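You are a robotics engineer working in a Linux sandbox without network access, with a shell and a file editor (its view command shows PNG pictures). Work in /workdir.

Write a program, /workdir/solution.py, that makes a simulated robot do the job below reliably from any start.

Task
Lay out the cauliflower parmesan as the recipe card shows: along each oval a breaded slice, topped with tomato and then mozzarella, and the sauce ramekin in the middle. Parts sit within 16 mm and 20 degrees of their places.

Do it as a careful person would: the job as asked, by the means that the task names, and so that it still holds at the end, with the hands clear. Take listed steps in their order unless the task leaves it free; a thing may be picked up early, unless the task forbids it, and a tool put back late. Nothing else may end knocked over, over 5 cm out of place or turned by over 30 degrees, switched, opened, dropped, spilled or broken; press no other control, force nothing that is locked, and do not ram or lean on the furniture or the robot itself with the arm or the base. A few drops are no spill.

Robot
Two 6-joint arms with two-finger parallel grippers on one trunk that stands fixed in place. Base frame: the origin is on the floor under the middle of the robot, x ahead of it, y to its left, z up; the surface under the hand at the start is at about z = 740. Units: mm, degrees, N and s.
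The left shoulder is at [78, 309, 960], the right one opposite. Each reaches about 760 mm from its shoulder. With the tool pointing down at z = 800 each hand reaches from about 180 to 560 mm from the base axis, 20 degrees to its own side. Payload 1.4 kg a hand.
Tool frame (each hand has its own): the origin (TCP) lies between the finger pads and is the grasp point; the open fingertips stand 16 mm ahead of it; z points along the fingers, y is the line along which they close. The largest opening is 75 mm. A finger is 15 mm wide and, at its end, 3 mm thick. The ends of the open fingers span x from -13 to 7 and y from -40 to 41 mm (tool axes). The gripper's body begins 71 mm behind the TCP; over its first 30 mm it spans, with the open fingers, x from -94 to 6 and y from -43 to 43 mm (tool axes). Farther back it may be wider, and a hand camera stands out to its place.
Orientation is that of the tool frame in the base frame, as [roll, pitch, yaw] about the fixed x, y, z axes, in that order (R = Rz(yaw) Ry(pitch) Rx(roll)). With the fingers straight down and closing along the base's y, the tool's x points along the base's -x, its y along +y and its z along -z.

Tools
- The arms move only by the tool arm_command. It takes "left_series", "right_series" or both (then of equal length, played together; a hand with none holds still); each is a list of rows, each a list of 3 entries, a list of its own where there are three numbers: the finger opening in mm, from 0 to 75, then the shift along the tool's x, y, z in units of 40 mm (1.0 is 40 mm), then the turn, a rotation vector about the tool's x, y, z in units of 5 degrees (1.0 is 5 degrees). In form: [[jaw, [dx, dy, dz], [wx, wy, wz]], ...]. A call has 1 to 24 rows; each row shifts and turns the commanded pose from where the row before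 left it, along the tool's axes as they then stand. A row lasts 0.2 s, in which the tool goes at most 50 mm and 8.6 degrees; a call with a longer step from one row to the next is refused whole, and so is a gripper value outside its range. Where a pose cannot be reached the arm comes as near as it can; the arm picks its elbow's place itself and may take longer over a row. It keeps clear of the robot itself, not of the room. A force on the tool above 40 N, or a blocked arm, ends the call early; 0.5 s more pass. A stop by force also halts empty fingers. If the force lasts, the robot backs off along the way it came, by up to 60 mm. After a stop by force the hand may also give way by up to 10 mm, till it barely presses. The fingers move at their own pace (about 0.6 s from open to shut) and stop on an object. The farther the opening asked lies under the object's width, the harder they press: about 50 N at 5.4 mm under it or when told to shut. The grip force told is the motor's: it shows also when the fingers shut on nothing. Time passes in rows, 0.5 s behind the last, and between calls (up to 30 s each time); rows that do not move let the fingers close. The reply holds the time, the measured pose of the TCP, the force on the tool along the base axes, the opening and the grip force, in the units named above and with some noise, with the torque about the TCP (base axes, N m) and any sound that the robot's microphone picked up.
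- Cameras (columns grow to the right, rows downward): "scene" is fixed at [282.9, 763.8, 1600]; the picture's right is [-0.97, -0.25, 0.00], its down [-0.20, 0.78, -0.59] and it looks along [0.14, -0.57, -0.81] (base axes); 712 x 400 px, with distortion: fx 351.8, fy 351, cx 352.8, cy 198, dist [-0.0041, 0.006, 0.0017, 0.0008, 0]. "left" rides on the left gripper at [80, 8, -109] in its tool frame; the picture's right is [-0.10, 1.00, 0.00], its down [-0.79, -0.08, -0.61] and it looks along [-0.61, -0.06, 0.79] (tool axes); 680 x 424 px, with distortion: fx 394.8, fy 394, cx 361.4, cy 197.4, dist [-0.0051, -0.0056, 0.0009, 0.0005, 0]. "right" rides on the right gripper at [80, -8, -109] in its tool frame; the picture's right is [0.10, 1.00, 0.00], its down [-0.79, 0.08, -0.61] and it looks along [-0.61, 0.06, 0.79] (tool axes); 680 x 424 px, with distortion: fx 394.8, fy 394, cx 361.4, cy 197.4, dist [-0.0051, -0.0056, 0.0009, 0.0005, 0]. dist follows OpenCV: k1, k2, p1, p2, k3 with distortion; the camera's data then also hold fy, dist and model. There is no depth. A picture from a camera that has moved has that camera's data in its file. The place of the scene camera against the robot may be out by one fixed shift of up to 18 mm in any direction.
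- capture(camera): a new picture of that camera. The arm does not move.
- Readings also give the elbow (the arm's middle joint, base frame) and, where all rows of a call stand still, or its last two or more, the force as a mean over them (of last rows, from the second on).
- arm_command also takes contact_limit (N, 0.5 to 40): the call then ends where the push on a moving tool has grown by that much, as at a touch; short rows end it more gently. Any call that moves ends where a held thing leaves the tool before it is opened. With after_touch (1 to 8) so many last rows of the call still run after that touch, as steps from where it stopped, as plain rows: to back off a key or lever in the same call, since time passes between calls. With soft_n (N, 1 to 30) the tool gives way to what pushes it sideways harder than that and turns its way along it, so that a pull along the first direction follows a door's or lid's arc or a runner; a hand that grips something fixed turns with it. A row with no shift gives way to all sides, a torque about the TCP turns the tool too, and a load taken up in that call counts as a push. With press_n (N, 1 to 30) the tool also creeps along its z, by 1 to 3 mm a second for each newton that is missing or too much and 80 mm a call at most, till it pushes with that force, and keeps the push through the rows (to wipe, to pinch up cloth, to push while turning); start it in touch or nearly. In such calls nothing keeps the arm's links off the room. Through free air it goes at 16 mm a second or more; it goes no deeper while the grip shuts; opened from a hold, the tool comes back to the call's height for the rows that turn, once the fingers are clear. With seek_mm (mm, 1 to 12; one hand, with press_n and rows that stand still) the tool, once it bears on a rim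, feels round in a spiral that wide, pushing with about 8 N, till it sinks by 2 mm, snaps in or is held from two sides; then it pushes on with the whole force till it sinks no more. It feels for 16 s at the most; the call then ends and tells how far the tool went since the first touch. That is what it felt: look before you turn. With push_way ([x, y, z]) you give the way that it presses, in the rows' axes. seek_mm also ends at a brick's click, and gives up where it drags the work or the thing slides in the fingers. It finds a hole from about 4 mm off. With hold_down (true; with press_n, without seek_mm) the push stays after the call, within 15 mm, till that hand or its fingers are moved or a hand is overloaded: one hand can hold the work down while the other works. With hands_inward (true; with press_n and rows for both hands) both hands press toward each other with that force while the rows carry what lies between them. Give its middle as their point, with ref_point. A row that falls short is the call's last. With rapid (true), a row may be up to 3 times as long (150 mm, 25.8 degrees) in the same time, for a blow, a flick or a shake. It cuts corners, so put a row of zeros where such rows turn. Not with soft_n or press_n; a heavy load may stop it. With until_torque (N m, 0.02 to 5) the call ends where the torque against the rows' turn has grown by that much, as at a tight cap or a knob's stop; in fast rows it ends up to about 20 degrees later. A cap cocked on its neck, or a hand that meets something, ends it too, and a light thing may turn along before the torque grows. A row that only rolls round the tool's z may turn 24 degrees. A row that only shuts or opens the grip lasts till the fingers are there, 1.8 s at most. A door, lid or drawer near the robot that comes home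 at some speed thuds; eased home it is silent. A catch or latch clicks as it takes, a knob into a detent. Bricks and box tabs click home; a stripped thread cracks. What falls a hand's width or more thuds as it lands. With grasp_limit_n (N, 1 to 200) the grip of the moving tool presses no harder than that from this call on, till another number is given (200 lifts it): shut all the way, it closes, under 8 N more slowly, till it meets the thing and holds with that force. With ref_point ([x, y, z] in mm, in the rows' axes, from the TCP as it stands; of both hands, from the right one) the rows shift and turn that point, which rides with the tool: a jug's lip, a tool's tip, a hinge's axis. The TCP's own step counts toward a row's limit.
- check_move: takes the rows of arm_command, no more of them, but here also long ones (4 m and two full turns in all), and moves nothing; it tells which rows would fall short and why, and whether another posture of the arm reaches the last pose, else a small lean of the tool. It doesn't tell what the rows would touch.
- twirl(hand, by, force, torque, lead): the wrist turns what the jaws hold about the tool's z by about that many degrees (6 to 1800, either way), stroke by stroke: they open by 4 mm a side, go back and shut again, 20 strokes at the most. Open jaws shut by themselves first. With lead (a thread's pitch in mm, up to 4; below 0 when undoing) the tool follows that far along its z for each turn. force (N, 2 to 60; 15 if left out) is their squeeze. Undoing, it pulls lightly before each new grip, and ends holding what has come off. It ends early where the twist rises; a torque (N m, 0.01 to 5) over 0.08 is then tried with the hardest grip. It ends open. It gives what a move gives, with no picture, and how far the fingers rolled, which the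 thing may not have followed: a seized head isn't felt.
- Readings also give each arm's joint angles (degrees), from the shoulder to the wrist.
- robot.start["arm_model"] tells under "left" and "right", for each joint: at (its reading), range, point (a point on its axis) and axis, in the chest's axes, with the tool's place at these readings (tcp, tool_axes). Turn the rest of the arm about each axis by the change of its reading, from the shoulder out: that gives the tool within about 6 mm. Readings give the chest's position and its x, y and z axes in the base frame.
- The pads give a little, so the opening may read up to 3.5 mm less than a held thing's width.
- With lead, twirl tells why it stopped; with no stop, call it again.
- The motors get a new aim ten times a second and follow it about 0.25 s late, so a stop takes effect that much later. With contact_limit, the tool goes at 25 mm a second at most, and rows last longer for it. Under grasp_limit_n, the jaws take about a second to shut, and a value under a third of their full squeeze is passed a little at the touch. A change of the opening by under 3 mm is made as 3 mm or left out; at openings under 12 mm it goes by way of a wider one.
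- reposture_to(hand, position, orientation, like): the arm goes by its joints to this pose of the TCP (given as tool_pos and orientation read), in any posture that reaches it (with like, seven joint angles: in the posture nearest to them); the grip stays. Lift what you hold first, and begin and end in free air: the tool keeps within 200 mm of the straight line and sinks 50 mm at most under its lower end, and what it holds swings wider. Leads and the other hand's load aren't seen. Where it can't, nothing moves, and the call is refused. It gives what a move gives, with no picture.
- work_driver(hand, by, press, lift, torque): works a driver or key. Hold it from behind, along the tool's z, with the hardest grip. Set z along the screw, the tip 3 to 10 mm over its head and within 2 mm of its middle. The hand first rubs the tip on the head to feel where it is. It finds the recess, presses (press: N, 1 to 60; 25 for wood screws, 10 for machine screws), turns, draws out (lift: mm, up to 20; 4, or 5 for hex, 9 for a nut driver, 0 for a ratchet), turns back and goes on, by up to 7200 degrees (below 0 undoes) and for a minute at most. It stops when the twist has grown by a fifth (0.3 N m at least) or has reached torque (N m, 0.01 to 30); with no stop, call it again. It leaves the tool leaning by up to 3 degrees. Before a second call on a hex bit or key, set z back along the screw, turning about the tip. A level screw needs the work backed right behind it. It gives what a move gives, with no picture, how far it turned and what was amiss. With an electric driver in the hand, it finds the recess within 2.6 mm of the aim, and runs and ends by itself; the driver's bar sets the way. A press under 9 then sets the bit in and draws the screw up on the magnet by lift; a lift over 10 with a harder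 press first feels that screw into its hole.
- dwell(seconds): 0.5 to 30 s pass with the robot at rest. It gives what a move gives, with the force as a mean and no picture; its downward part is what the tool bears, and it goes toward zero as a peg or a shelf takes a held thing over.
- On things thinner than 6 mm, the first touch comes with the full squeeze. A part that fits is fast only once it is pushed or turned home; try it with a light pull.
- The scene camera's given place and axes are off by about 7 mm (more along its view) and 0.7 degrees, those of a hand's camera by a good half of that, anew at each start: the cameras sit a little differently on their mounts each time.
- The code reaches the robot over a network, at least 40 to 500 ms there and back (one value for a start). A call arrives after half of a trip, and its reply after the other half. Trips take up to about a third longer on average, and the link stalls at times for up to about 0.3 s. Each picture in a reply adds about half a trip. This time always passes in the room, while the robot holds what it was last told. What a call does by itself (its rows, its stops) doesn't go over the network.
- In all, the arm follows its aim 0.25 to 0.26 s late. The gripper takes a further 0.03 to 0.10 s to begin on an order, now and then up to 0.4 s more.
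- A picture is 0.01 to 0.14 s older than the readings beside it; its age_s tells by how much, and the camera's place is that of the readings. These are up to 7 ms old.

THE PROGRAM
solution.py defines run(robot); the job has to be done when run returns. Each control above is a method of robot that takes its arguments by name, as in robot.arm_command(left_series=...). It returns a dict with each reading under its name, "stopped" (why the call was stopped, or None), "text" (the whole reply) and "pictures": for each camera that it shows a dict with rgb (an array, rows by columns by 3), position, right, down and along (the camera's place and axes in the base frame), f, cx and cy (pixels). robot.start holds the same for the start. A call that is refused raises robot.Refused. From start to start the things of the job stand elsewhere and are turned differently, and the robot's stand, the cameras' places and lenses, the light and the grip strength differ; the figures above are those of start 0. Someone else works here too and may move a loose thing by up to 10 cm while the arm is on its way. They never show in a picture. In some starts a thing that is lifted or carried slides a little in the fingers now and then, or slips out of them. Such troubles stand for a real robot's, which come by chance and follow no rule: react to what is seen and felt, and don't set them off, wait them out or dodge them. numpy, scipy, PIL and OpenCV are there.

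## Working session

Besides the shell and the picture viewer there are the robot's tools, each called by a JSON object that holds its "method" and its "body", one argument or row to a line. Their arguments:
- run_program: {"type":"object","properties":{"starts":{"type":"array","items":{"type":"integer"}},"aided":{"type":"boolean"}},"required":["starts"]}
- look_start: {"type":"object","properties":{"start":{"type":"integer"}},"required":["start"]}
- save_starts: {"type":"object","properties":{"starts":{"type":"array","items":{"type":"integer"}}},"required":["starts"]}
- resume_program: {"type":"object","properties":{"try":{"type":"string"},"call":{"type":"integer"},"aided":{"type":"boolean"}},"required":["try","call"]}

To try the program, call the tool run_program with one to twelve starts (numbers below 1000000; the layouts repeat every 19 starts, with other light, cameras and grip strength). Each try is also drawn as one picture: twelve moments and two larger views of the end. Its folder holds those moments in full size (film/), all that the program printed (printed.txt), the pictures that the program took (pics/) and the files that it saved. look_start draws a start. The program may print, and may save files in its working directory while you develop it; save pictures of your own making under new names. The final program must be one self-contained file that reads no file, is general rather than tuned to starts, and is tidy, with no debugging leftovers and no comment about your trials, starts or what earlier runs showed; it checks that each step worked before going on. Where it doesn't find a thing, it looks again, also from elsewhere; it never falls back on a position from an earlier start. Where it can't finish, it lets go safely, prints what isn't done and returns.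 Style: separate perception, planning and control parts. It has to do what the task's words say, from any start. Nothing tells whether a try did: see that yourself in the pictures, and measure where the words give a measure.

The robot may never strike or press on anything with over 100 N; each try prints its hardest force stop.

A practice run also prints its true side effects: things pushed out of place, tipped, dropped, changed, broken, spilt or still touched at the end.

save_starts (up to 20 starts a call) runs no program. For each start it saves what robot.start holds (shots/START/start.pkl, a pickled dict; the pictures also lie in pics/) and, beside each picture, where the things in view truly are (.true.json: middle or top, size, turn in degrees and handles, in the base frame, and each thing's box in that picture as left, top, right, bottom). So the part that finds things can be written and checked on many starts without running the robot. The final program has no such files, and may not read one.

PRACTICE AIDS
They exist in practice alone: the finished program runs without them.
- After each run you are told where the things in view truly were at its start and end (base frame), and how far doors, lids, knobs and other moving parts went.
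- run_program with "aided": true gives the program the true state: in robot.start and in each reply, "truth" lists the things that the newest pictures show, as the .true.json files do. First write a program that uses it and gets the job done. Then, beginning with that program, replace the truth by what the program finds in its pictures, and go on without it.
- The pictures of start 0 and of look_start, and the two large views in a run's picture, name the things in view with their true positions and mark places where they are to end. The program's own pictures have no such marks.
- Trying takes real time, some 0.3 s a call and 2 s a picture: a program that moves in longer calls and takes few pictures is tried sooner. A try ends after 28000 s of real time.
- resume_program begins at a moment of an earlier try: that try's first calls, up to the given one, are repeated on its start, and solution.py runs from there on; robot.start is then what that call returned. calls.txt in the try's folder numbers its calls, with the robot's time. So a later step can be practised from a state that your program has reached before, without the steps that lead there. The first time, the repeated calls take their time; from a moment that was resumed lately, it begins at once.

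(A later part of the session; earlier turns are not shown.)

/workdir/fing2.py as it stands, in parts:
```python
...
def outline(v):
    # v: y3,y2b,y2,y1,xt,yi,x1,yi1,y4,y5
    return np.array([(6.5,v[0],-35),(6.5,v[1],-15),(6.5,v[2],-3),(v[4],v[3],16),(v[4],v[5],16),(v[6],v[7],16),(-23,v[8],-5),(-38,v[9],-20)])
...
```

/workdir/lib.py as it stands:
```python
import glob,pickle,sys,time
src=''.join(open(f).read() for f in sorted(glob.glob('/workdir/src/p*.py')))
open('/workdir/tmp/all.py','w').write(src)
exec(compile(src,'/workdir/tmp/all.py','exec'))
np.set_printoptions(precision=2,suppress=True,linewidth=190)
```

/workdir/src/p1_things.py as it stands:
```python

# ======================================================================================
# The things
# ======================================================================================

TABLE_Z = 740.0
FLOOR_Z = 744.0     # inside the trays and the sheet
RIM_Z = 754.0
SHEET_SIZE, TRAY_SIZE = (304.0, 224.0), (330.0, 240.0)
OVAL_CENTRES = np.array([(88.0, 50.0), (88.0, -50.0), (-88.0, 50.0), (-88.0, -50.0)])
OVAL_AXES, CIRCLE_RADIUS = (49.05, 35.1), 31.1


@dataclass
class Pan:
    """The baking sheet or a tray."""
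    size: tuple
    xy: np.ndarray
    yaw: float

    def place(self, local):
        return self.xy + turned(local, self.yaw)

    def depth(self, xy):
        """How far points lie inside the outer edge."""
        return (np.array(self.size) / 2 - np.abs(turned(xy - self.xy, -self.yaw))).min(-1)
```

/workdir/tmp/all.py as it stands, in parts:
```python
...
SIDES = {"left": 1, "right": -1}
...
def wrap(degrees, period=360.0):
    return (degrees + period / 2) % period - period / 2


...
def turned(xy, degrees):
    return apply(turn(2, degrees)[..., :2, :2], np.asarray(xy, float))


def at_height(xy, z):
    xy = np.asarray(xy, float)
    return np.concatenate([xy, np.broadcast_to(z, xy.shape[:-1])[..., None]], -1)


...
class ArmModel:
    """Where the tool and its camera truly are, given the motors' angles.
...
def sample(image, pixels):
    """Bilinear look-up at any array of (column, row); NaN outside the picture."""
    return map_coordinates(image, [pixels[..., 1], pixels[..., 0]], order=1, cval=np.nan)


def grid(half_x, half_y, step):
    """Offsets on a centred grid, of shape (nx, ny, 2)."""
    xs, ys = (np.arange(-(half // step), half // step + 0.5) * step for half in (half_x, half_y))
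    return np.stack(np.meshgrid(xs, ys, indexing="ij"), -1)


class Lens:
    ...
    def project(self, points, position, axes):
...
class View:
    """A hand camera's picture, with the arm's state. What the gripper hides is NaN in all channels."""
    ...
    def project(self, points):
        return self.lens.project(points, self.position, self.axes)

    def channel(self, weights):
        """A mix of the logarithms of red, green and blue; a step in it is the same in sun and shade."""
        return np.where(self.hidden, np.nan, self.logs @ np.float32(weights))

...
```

View /workdir/tmp/m1.png

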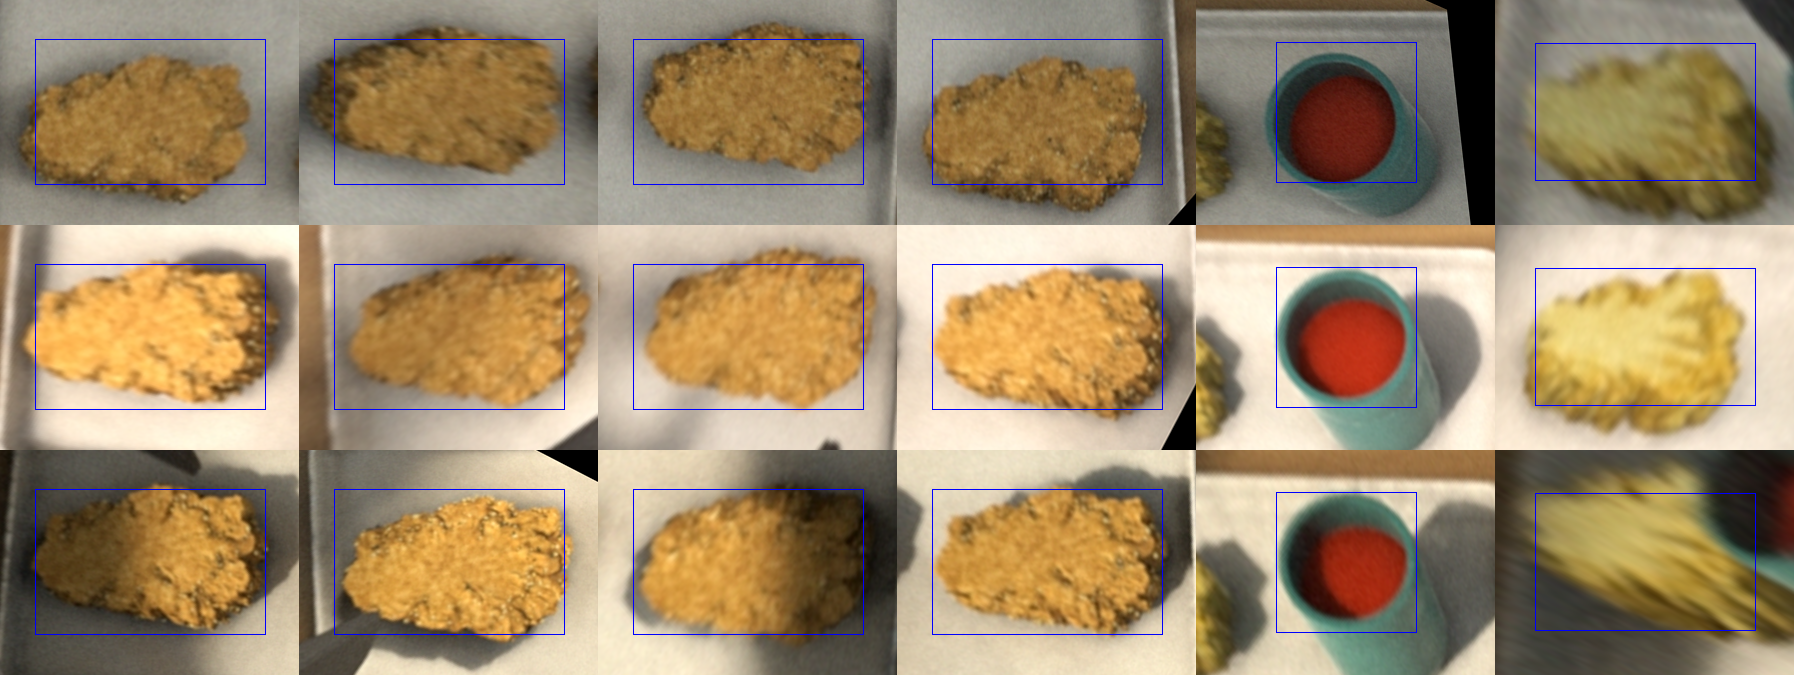

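```bash
cd /workdir/src; cat >> p1_things.py <<'E'

@dataclass(frozen=True, eq=False)
class Kind:
    """A kind of part: an upright prism, and how it is told from its surroundings and gripped."""
    name: str
    outline: np.ndarray     # counter-clockwise, about its middle
    height: float
    width: float            # between the fingers
    channel: tuple          # mix of log red, green and blue in which it is brighter than its ground
    contrast: float         # a clear edge in that channel
    shows_side: bool        # its side wall looks like its top
    round: bool
    grip_force: float
    tip_height: float       # of the fingertips over its foot


def circle(radius, count=40):
    angles = np.arange(count) * 2 * np.pi / count
    return radius * np.column_stack([np.cos(angles), np.sin(angles)])


# A breaded slice narrows toward its stem, at -x.
SLICE_OUTLINE = np.array([
    (46, -1), (45, 8), (44, 16), (41, 23), (34, 26), (27, 27), (19, 28), (11, 28), (4, 28), (-4, 27),
    (-12, 25), (-20, 22), (-27, 19), (-34, 18), (-39, 13), (-41, 6), (-45, -1), (-43, -9), (-37, -14),
    (-29, -15), (-21, -17), (-13, -19), (-5, -21), (3, -23), (11, -25), (19, -26), (27, -26), (34, -23),
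    (40, -18), (44, -10)], float)

SLICE = Kind("breaded slice", SLICE_OUTLINE, 18, 56, (0.6, 0.4, -1), 0.25, True, False, 5.0, 3.0)
TOMATO = Kind("tomato slice", circle(26), 11, 52, (1, -1, 0), 0.3, True, True, 4.5, 1.8)
MOZZARELLA = Kind("mozzarella slice", circle(20.3), 11, 41, (0, 0.7, 0.3), 0.08, False, True, 4.5, 1.8)
RAMEKIN = Kind("sauce ramekin", circle(28), 36, 56, (-1, 1, 0), 0.2, True, True, 14.0, 17.0)
RAW_SLICE = replace(SLICE, name="raw slice")
LAYERS = (SLICE, TOMATO, MOZZARELLA)


@dataclass(eq=False)
class Thing:
    kind: Kind
    xy: np.ndarray
    yaw: float = 0.0
    z: float = FLOOR_Z      # of its foot
    score: float = 1.0

    @property
    def top(self):
        return self.z + self.kind.height

    def distance(self, other):
        return float(np.linalg.norm(self.xy - other.xy))

    def gap(self, xy):
        """About how far points lie outside its outline, seen from above."""
        local = turned(xy - self.xy, -self.yaw)
        half = np.abs(self.kind.outline).max(0)
        spine = max(half[0] - half[1], 0.0) * 1.3
        return np.hypot(np.maximum(np.abs(local[..., 0]) - spine, 0), local[..., 1]) - half[1]

E
cat > p5_parts.py <<'E'

# ======================================================================================
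# Perception: parts and trays
# ======================================================================================

def outline_normals(outline):
    along = np.roll(outline, -1, 0) - np.roll(outline, 1, 0)
    return turned(along, -90) / np.linalg.norm(along, axis=1, keepdims=True)


def edge_score(views, images, kind, xy, yaw, z, gap, every=1, least=0.5):
    """How well parts at `xy` explain the pictures: 1 for a clear edge all round, 0 for none.

    The score fades where less than the share `least` of the outline is in sight.
    """
    normals = turned(outline_normals(kind.outline)[::every], yaw)
    points = xy[..., None, :] + turned(kind.outline[::every], yaw)
    total, count, seen = 0.0, 0.0, False
    for view, image in zip(views, images):
        to_camera = view.position[:2] - points
        near_side = ((to_camera * normals).sum(-1) > 0) & kind.shows_side
        level = np.where(near_side, z + 1.0, z + kind.height - 0.5)
        inside, outside = (sample(image, view.project(at_height(points + way * normals, level)))
                           for way in (-gap, gap))
        step = np.tanh((inside - outside) / kind.contrast)
        in_sight = np.isfinite(step)
        steepness = (view.position[2] - z) ** 2 / ((view.position[2] - z) ** 2 + (to_camera ** 2).sum(-1))
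        total = total + np.where(in_sight, step * steepness, 0).sum(-1)
        count = count + (in_sight * steepness).sum(-1)
        seen = seen | in_sight
    return total / np.maximum(count, 1e-6) * np.minimum(seen.mean(-1) / least, 1)


def best_pose(views, images, kind, xy, yaws, z, half, step, gap, least):
    places = (xy + grid(half, half, step)).reshape(-1, 2)
    scores = np.array([edge_score(views, images, kind, places, yaw, z, gap, least=least) for yaw in yaws])
    turn_index, place_index = np.unravel_index(scores.argmax(), scores.shape)
    return Thing(kind, places[place_index], wrap(yaws[turn_index]), z, float(scores.max()))


def refine(views, images, kind, xy, z, least=0.5):
    """The best pose within a few millimetres; for a slice, both ways round are tried."""
    if kind.round:
        found = best_pose(views, images, kind, xy, [0.0], z, 5, 1.0, 1.5, least)
        fine = best_pose(views, images, kind, found.xy, [0.0], z, 1.5, 0.3, 0.7, least)
        return replace(fine, score=found.score)
    rough = best_pose(views, images, kind, xy, np.arange(0, 360, 12.0), z, 6, 3.0, 4.0, least)
    ways = []
    for way in (0, 180):
        found = best_pose(views, images, kind, rough.xy, rough.yaw + way + np.arange(-12, 13, 4), z, 6, 1.5, 2.0, least)
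        ways.append(best_pose(views, images, kind, found.xy, found.yaw + np.arange(-3, 4), z, 1.5, 0.5, 1.5, least))
    return max(ways, key=lambda thing: thing.score)


def top_colour(views, xy, z, radius=9.0):
    """Redness, yellowness and brightness (logarithms) of the ground round `xy` at height `z`."""
    points = at_height(xy[..., None, :] + circle(radius, 6), z)
    values = np.concatenate([np.stack([sample(view.channel(mix), view.project(points))
                                       for mix in ((1, -1, 0), (0, 1, -1), (0, 1, 0))]) for view in views], -1)
    count = np.isfinite(values).sum(-1)
    return np.where(count > 0, np.nansum(values, -1) / np.maximum(count, 1), np.nan)


def has_colour(kind, colour):
    red, yellow, _ = colour
    if kind is MOZZARELLA:
        return (np.abs(red - 0.05) < 0.25) & (yellow < 0.55) & (yellow > -0.15)
    if kind in (SLICE, RAW_SLICE):
        return (yellow > 0.35) & (red < 0.65) & (red > -0.2)
    return red > 0.5


def find_parts(views, kind, places, z, threshold=0.55, least=0.5):
    """All parts of a kind that stand at height `z` near any of `places`, the clearest first."""
    images = [view.channel(kind.channel) for view in views]
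    places = places.reshape(-1, 2)
    places = places[has_colour(kind, top_colour(views, places, z + min(kind.height, 28)))]
    if not len(places):
        return []
    yaws = [0.0] if kind.round else np.arange(0, 180, 30.0)
    scores = np.max([edge_score(views, images, kind, places, yaw, z, 3.0 if kind.round else 6.0, 2, least)
                     for yaw in yaws], 0)
    found = []
    for _ in range(8):
        best = scores.argmax()
        if scores[best] < 0.6 * threshold:
            break
        thing = refine(views, images, kind, places[best], z, least)
        if thing.score > threshold and all(thing.distance(other) > 35 for other in found):
            found.append(thing)
        scores[np.linalg.norm(places - places[best], axis=1) < (30 if thing.score > threshold else 12)] = -1
    return sorted(found, key=lambda thing: -thing.score)


def tray_outline():
    half_x, half_y = np.array(TRAY_SIZE) / 2
    xs, ys = np.linspace(20 - half_x, half_x - 20, 14), np.linspace(20 - half_y, half_y - 20, 10)
    return np.array([(half_x, y) for y in ys] + [(x, half_y) for x in xs[::-1]]
                    + [(-half_x, y) for y in ys[::-1]] + [(x, -half_y) for x in xs])


TRAY = Kind("tray", tray_outline(), RIM_Z - TABLE_Z, 0, (-1, 0, 1), 0.25, False, False, 0, 0)


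def find_tray(views, around):
    """The pale tray on the wooden table whose middle is near `around`."""
    images = [view.channel(TRAY.channel) for view in views]
    found = best_pose(views, images, TRAY, around, np.arange(-90, 90, 6.0), TABLE_Z, 84, 14.0, 14.0, 0.6)
    for half, step, spin in ((15, 5.0, 2.0), (4.5, 1.5, 0.6)):
        found = best_pose(views, images, TRAY, found.xy, found.yaw + spin * np.arange(-3, 4), TABLE_Z,
                          half, step, step + 1.5, 0.6)
    return Pan(TRAY_SIZE, found.xy, found.yaw) if found.score > 0.45 else None

E
cd ..; cat > t3.py <<'E'
from lib import *
W0=np.array([0.35,1.5,0.9,1.15,1.1,0.8])
E=pickle.load(open('tmp/err006.pkl','rb'))
OFF=[]
for st in (1,3,9):
    start=pickle.load(open(f'shots/{st}/start.pkl','rb')); L=pickle.load(open(f'runs/006_start{st}/log.pkl','rb'))
    M={h:ArmModel(h,start) for h in SIDES}
    for m,e in zip(M.values(),E[st]): m.errors=e
    V=[View(l['pic'],M[l['hand']],np.clip((l['c']-l['a'])/W0,-1,1),l['w']) for l in L]
    TT=list({(t['name'],tuple(t['centre'])):t for l in L for t in l['truth']}.values())
    for views,tray,kinds in ((V[22:28],'cauliflower tray',(SLICE,RAMEKIN)),(V[28:34],'topping tray',(TOMATO,MOZZARELLA))):
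        tr=[t for t in TT if t['name']==tray][0]; c=np.array(tr['centre'][:2])
        t0=time.time(); p=find_tray(views,c+(30,-40)); print(st,tray,p and (p.xy-c,wrap(p.yaw-tr['yaw']-90,180)),'%.1fs'%(time.time()-t0))
        for k in kinds:
            t0=time.time(); F=find_parts(views,k,c+grid(220,180,4),744); print(' ',k.name,'%.1fs'%(time.time()-t0))
            for f in F:
                t=min([t for t in TT if 'tray' not in t['name']],key=lambda t:np.linalg.norm(f.xy-t['centre'][:2]))
                S=[(v,find_parts([v],k,f.xy+grid(12,12,4),744,least=.8)) for v in views]
                if st==3 or not k.round: print('    ',t['name'][:5],f.xy-t['centre'][:2],'' if k.round else wrap(f.yaw-t['yaw']).round(),'%.2f'%f.score,top_colour(views,f.xy,f.top),np.std([s[0].xy for v,s in S if s],0),[round(s[0].score,2) for v,s in S if s],[] if k.round else [int(wrap(s[0].yaw-t['yaw'])) for v,s in S if s])
                if t['name'].startswith('breaded'):
                    for v,s in S:
                        if s and abs(wrap(s[0].yaw-t['yaw']))<20:
                            g=s[0]; im=v.channel(k.channel); n=turned(outline_normals(k.outline),g.yaw); P=g.xy+turned(k.outline,g.yaw)
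                            to=v.position[:2]-P; cs=(to*n).sum(1)/np.linalg.norm(to,axis=1); lev=np.where(cs>0,745,761.5); d=np.arange(-6,6.1,.25)
                            pr=sample(im,v.project(at_height(P[:,None]+d[:,None]*n[:,None],lev[:,None]))); gr=pr[:,:-8]-pr[:,8:]
                            o=np.where(np.isfinite(gr).all(1),d[4:-4][np.nan_to_num(gr).argmax(1)],np.nan); OFF.append((o,cs*np.linalg.norm(to,axis=1)/(v.position[2]-750),wrap(g.yaw-t['yaw']-M['left'].errors[0]+{1:.17,3:-.75,9:.05}[st])))
o=np.array([x[0] for x in OFF]); cs=np.array([x[1] for x in OFF]); print(len(o),np.nanmedian(o,0),np.mean([x[2] for x in OFF]))
for lo,hi in ((-3,-1),(-1,-.5),(-.5,-.2),(-.2,.2),(.2,.5),(.5,1),(1,3)): print(lo,hi,np.nanmean((o-np.nanmedian(o,0))[(cs>lo)&(cs<hi)]).round(2))
new=SLICE_OUTLINE+np.nanmedian(o,0)[:,None]*outline_normals(SLICE_OUTLINE); print(new.min(0),new.max(0)); pickle.dump(new,open('tmp/outl.pkl','wb'))
E
python3 t3.py
```

```text
1 cauliflower tray (array([-5.5,  7. ]), np.float64(0.5999999999999943)) 0.3s
  breaded slice 1.0s
     bread [-3.  3.] 4.0 0.75 [0.29 0.65 4.8 ] [0.79 1.06] [0.8, 0.74, 0.68, 0.81] [5, 4, -1, 4]
     bread [-8.5  7. ] 4.0 0.73 [0.29 0.67 4.8 ] [0.81 1.21] [0.66, 0.69, 0.76, 0.71, 0.73] [7, 0, 6, 1, 7]
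     bread [-3.   7.5] 1.0 0.71 [0.28 0.64 4.79] [0.68 1.43] [0.74, 0.77, 0.7, 0.73, 0.77] [4, 2, -1, 2, 6]
     bread [-5.5  7.5] 4.0 0.69 [0.28 0.64 4.79] [0.82 0.24] [0.69, 0.8, 0.69, 0.6, 0.72, 0.76] [5, 5, 5, 4, 4, 4]
  sauce ramekin 0.1s
1 topping tray (array([ 3. , -1.5]), np.float64(0.5999999999999943)) 0.3s
  tomato slice 0.1s
  mozzarella slice 0.3s
3 cauliflower tray (array([ 0.5, -1.5]), np.float64(-1.8000000000000114)) 0.2s
  breaded slice 1.2s
     bread [2. 2.] 3.0 0.73 [0.3 0.7 5.2] [0.99 0.79] [0.76, 0.74, 0.79, 0.76, 0.8, 0.73] [3, 3, 2, -2, 5, 1]
     bread [ 3.5 -3. ] 2.0 0.65 [0.31 0.68 4.92] [1.69 2.92] [0.66, 0.63, 0.85, 0.76, 0.67] [1, -6, 1, -1, 2]
     bread [ 5.5 -4. ] 1.0 0.65 [0.31 0.7  5.14] [1.1  1.05] [0.62, 0.73, 0.79, 0.65, 0.62] [-2, 0, -1, 3, -2]
     bread [ 0.  -1.5] 2.0 0.61 [0.3  0.67 5.03] [1.47 1.77] [0.56, 0.63, 0.7, 0.82, 0.63] [4, 0, 3, 3, 3]
  sauce ramekin 0.1s
     sauce [ 0.4 -6.5]  0.55 [0.98 0.44 3.77] [1.49 0.54] [0.58, 0.68, 0.56] []
3 topping tray (array([-9., -9.]), np.float64(-1.0)) 0.3s
  tomato slice 0.1s
     tomat [-9.3 -7.7]  0.81 [1.03 0.47 4.23] [0.89 0.63] [0.93, 0.88, 0.85, 0.8, 0.92, 0.93] []
     tomat [-6.7 -7.7]  0.78 [1.04 0.45 4.15] [0.64 2.35] [0.93, 0.69, 0.72, 0.91] []
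     tomat [-8.9 -5.4]  0.74 [0.62 0.27 4.82] [0.88 0.78] [0.83, 0.76, 0.87] []
     tomat [ -9. -10.]  0.72 [0.97 0.43 4.2 ] [1.21 1.7 ] [0.84, 0.82, 0.87, 0.75, 0.85, 0.85] []
  mozzarella slice 0.3s
     vegan [-10.   -7.4]  0.80 [0.08 0.14 5.34] [0.81 2.66] [0.81, 0.89, 0.86, 0.86, 0.95, 0.98] []
     vegan [-8.6 -6.7]  0.79 [0.06 0.1  5.47] [0.87 2.57] [0.97, 0.76, 0.67, 0.78, 0.65] []
     vegan [-9.7 -5. ]  0.71 [0.06 0.11 5.45] [0.74 2.46] [0.77, 0.58, 0.97] []
     vegan [-11.4  -9.4]  0.69 [0.08 0.16 5.28] [1.51 2.1 ] [0.93, 0.88, 0.74, 0.92, 0.82] []
9 cauliflower tray (array([ 43.5, -59. ]), np.float64(86.0)) 0.2s
  breaded slice 1.1s
     bread [ 7.5 -2.5] 3.0 0.77 [0.32 0.74 4.69] [0.5  0.41] [0.8, 0.76, 0.74, 0.8] [3, 3, -3, 4]
     bread [ 7.5 -7. ] 4.0 0.73 [0.3  0.76 5.1 ] [0.8  2.26] [0.81, 0.73, 0.65, 0.84, 0.76] [2, -2, 3, 1, -2]
     bread [12. -8.] -1.0 0.73 [0.33 0.79 4.9 ] [0.61 0.85] [0.56, 0.7, 0.62, 0.78, 0.78, 0.58] [2, -3, 0, 1, -2, -2]
     bread [ 3.5 -7. ] 1.0 0.63 [0.31 0.77 5.09] [1.12 1.31] [0.69, 0.59, 0.65, 0.69, 0.81, 0.66] [-2, 2, 0, 3, 1, 3]
  sauce ramekin 0.1s
9 topping tray (array([ -8., -12.]), np.float64(-1.5999999999999943)) 0.2s
  tomato slice 0.1s
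  mozzarella slice 0.3s
62 [-2.75  0.88 -1.75 -1.   -2.5  -3.   -1.75  0.   -0.5  -1.75 -2.5  -0.5  -0.75 -0.75 -1.62 -1.25 -2.25 -3.5  -2.5   0.   -0.5  -0.38 -0.25 -1.75 -1.62 -0.25 -1.25 -3.   -2.25 -1.25] 2.225894202656354
-3 -1 -1.27
-1 -0.5 -0.78
-0.5 -0.2 -0.07
-0.2 0.2 0.6
0.2 0.5 0.06
0.5 1 0.15
1 3 -0.25
[-42.77 -25.75] [45.87 28.  ]
```

```bash
cd /workdir && ls && wc -l src/*.py && cat src/p0_head.py src/p1_things.py src/p2_kin.py
```

```text
ana1.py
ana2.py
cam.py
ctl0.py
fing.py
fing2.py
kin.py
kin2.py
lib.py
pics
pnp.py
runs
shots
solution.py
src
start0
t1.py
t2.py
t3.py
tmp
tools_view.py
   19 src/p0_head.py
   85 src/p1_things.py
  168 src/p2_kin.py
  120 src/p3_view.py
  185 src/p4_sheet.py
  113 src/p5_parts.py
  690 total
"""Lay out the cauliflower parmesan as the recipe card shows.

The card's order is kept: four breaded slices, four tomato slices, four mozzarella
slices, then the ramekin. The arms' readings are some degrees off, so each arm first
calibrates itself on the pattern that is printed on the baking sheet. Every part is
looked at just before it is gripped, before it is set down, and after it is let go.

Parts: the things, kinematics, perception, planning, control, the job.
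Units: mm, degrees, N, in the robot's base frame.
"""
import itertools
from dataclasses import dataclass, field, replace

import cv2
import numpy as np
from scipy.ndimage import map_coordinates
from scipy.optimize import least_squares, linear_sum_assignment
from scipy.spatial.transform import Rotation


# ======================================================================================
# The things
# ======================================================================================

TABLE_Z = 740.0
FLOOR_Z = 744.0     # inside the trays and the sheet
RIM_Z = 754.0
SHEET_SIZE, TRAY_SIZE = (304.0, 224.0), (330.0, 240.0)
OVAL_CENTRES = np.array([(88.0, 50.0), (88.0, -50.0), (-88.0, 50.0), (-88.0, -50.0)])
OVAL_AXES, CIRCLE_RADIUS = (49.05, 35.1), 31.1


@dataclass
class Pan:
    """The baking sheet or a tray."""
    size: tuple
    xy: np.ndarray
    yaw: float

    def place(self, local):
        return self.xy + turned(local, self.yaw)

    def depth(self, xy):
        """How far points lie inside the outer edge."""
        return (np.array(self.size) / 2 - np.abs(turned(xy - self.xy, -self.yaw))).min(-1)


@dataclass(frozen=True, eq=False)
class Kind:
    """A kind of part: an upright prism, and how it is told from its surroundings and gripped."""
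    name: str
    outline: np.ndarray     # counter-clockwise, about its middle
    height: float
    width: float            # between the fingers
    channel: tuple          # mix of log red, green and blue in which it is brighter than its ground
    contrast: float         # a clear edge in that channel
    shows_side: bool        # its side wall looks like its top
    round: bool
    grip_force: float
    tip_height: float       # of the fingertips over its foot


def circle(radius, count=40):
    angles = np.arange(count) * 2 * np.pi / count
    return radius * np.column_stack([np.cos(angles), np.sin(angles)])


# A breaded slice narrows toward its stem, at -x.
SLICE_OUTLINE = np.array([
    (46, -1), (45, 8), (44, 16), (41, 23), (34, 26), (27, 27), (19, 28), (11, 28), (4, 28), (-4, 27),
    (-12, 25), (-20, 22), (-27, 19), (-34, 18), (-39, 13), (-41, 6), (-45, -1), (-43, -9), (-37, -14),
    (-29, -15), (-21, -17), (-13, -19), (-5, -21), (3, -23), (11, -25), (19, -26), (27, -26), (34, -23),
    (40, -18), (44, -10)], float)

SLICE = Kind("breaded slice", SLICE_OUTLINE, 18, 56, (0.6, 0.4, -1), 0.25, True, False, 5.0, 3.0)
TOMATO = Kind("tomato slice", circle(26), 11, 52, (1, -1, 0), 0.3, True, True, 4.5, 1.8)
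MOZZARELLA = Kind("mozzarella slice", circle(20.3), 11, 41, (0, 0.7, 0.3), 0.08, False, True, 4.5, 1.8)
RAMEKIN = Kind("sauce ramekin", circle(28), 36, 56, (-1, 1, 0), 0.2, True, True, 14.0, 17.0)
RAW_SLICE = replace(SLICE, name="raw slice")
LAYERS = (SLICE, TOMATO, MOZZARELLA)


@dataclass(eq=False)
class Thing:
    kind: Kind
    xy: np.ndarray
    yaw: float = 0.0
    z: float = FLOOR_Z      # of its foot
    score: float = 1.0

    @property
    def top(self):
        return self.z + self.kind.height

    def distance(self, other):
        return float(np.linalg.norm(self.xy - other.xy))

    def gap(self, xy):
        """About how far points lie outside its outline, seen from above."""
        local = turned(xy - self.xy, -self.yaw)
        half = np.abs(self.kind.outline).max(0)
        spine = max(half[0] - half[1], 0.0) * 1.3
        return np.hypot(np.maximum(np.abs(local[..., 0]) - spine, 0), local[..., 1]) - half[1]


# ======================================================================================
# Kinematics
# ======================================================================================
# Joint angles are kept in one convention for both arms: base turn, shoulder, elbow,
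# wrist pitch, wrist swing, roll. All functions here work on stacks of poses.

SIDES = {"left": 1, "right": -1}
POINTING_DOWN = np.diag([-1.0, 1.0, -1.0])
SHOULDER_OUT, UPPER_ARM, FOREARM, WRIST_DROP = 20.0, 264.0, (245.0, 60.0), 74.0
WRIST_TO_TCP = np.array([44.0, 0.0, 166.3])
JOINT_LOW = np.array([-100.0, -80.0, 20.0, -88.0, -88.0, -118.0])
JOINT_HIGH = np.array([100.0, 118.0, 175.0, 88.0, 88.0, 118.0])


def turn(axis, degrees):
    """Rotation matrices about base axis 0, 1 or 2."""
    angle = np.radians(degrees)
    i, j = (axis + 1) % 3, (axis + 2) % 3
    matrix = np.zeros(np.shape(angle) + (3, 3))
    matrix[..., axis, axis] = 1
    matrix[..., i, i] = matrix[..., j, j] = np.cos(angle)
    matrix[..., j, i] = np.sin(angle)
    matrix[..., i, j] = -np.sin(angle)
    return matrix


def from_vector(degrees):
    return Rotation.from_rotvec(np.radians(degrees)).as_matrix()


def to_vector(matrix):
    return np.degrees(Rotation.from_matrix(matrix).as_rotvec())


def transposed(matrix):
    return np.swapaxes(matrix, -1, -2)


def apply(matrix, vector):
    return np.einsum("...ij,...j->...i", matrix, vector)


def wrap(degrees, period=360.0):
    return (degrees + period / 2) % period - period / 2


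def heading(degrees):
    """Level unit vectors."""
    return turn(2, degrees)[..., :2, 0]


def turned(xy, degrees):
    return apply(turn(2, degrees)[..., :2, :2], np.asarray(xy, float))


def at_height(xy, z):
    xy = np.asarray(xy, float)
    return np.concatenate([xy, np.broadcast_to(z, xy.shape[:-1])[..., None]], -1)


def hand_axes(yaw, lean):
    """Tool axes with a level closing line and the fingers leaning toward the heading `yaw`."""
    return turn(2, yaw) @ turn(1, -np.asarray(lean, float)) @ POINTING_DOWN


def arm_base(side):
    return np.array([60.0, 300.0 * side, 960.0])


def forward(joints, side):
    q = np.moveaxis(joints, -1, 0)
    axes = turn(2, q[0])
    point = arm_base(side) + axes @ [SHOULDER_OUT, 0, 0]
    for angle, link in ((q[1], [0, 0, UPPER_ARM]), (q[2] - 90, [FOREARM[0], 0, FOREARM[1]]),
                        (q[3] - 90, [0, 0, -WRIST_DROP])):
        axes = axes @ turn(1, angle)
        point = point + axes @ link
    axes = axes @ turn(0, q[4]) @ turn(2, q[5]) @ POINTING_DOWN
    return point + axes @ WRIST_TO_TCP, axes


def inverse(point, axes, side):
    """Joint angles of a tool pose; NaN where it is out of reach."""
    wrist = point - axes @ WRIST_TO_TCP - arm_base(side)
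    base = np.degrees(np.arctan2(wrist[..., 1], wrist[..., 0]))
    rest = turn(2, -base) @ axes @ POINTING_DOWN
    pitch = np.arctan2(rest[..., 0, 2], rest[..., 2, 2])
    out = np.hypot(wrist[..., 0], wrist[..., 1]) - SHOULDER_OUT + WRIST_DROP * np.sin(pitch)
    up = wrist[..., 2] + WRIST_DROP * np.cos(pitch)
    forearm = np.hypot(*FOREARM)
    with np.errstate(invalid="ignore"):
        bend = np.arccos((out ** 2 + up ** 2 - UPPER_ARM ** 2 - forearm ** 2) / (2 * UPPER_ARM * forearm))
    shoulder = np.arctan2(out, up) - np.arctan2(forearm * np.sin(bend), UPPER_ARM + forearm * np.cos(bend))
    elbow = bend + np.arctan2(FOREARM[1], FOREARM[0])
    others = [shoulder, elbow, pitch + np.pi - shoulder - elbow,
              np.arcsin(np.clip(-rest[..., 1, 2], -1, 1)), np.arctan2(rest[..., 1, 0], rest[..., 1, 1])]
    return np.stack([base] + [np.degrees(angle) for angle in others], -1)


def joint_room(joints):
    """Degrees left to the nearest joint limit; far below zero where out of reach."""
    return np.nan_to_num(np.minimum(joints - JOINT_LOW, JOINT_HIGH - joints).min(-1), nan=-99.0)


def read_pose(reply, hand):
    axes = Rotation.from_euler("xyz", reply[hand + "_orientation"], degrees=True).as_matrix()
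    return np.array(reply[hand + "_tool_pos"], float), axes


def read_camera(picture):
    axes = np.column_stack([picture["right"], picture["down"], picture["along"]])
    return np.array(picture["position"], float), Rotation.from_matrix(axes).as_matrix()


class ArmModel:
    """Where the tool and its camera truly are, given the motors' angles.

    The errors are six joint offsets, the shift and turn of the camera on its mount,
    and how much four joints yield to the weight of the hand.
    """

    USUAL = np.array([0.0] * 12 + [0.3, 0.2, 1.0, 0.6])
    SPREAD = np.array([1, 1.2, 1.2, 2, 2, 2.5, 4, 4, 4, 0.35, 0.35, 0.35, 0.4, 0.4, 0.5, 0.5])
    BACKLASH = np.array([0.16, 0.06, 0.0, 0.08, 0.13, 0.1])

    def __init__(self, hand, start):
        self.side = SIDES[hand]
        self.errors = self.USUAL.copy()
        tool, tool_axes = read_pose(start, hand)
        camera, camera_axes = read_camera(start["pictures"][hand])
        self.given_mount = tool_axes.T @ (camera - tool), tool_axes.T @ camera_axes

    def mount(self, errors=None):
        """The camera's place and axes in the tool frame."""
        errors = self.errors if errors is None else errors
        return self.given_mount[0] + errors[6:9], from_vector(errors[9:12]) @ self.given_mount[1]

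    def joints_at(self, picture):
        camera, camera_axes = read_camera(picture)
        axes = camera_axes @ self.given_mount[1].T
        return inverse(camera - axes @ self.given_mount[0], axes, self.side)

    @staticmethod
    def _deviation(joints, errors):
        q = np.moveaxis(np.radians(joints), -1, 0)
        pitch = q[1] + q[2] + q[3] - np.pi
        forearm = np.sin(q[1] + q[2] - 0.24)
        levers = np.stack([np.sin(q[1]) + 0.6 * forearm, forearm, -0.6 * np.sin(pitch), -0.4 * np.sin(q[4])], -1)
        deviation = np.zeros_like(joints) + errors[:6]
        deviation[..., 1:5] += levers * errors[12:]
        return deviation

    def tool(self, joints, drive=0.0, errors=None):
        """`drive` is the way, from -1 to 1, in which each joint has last been turned."""
        errors = self.errors if errors is None else errors
        return forward(joints + self._deviation(joints, errors) - self.BACKLASH * drive, self.side)

    def camera(self, joints, drive=0.0, errors=None):
        point, axes = self.tool(joints, drive, errors)
        shift, mount_axes = self.mount(errors)
        return point + axes @ shift, axes @ mount_axes

    def joints_for(self, point, axes):
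        """The motors' angles that truly bring the tool to this pose."""
        true = inverse(point, axes, self.side)
        return true - self._deviation(true - self.errors[:6], self.errors)
```

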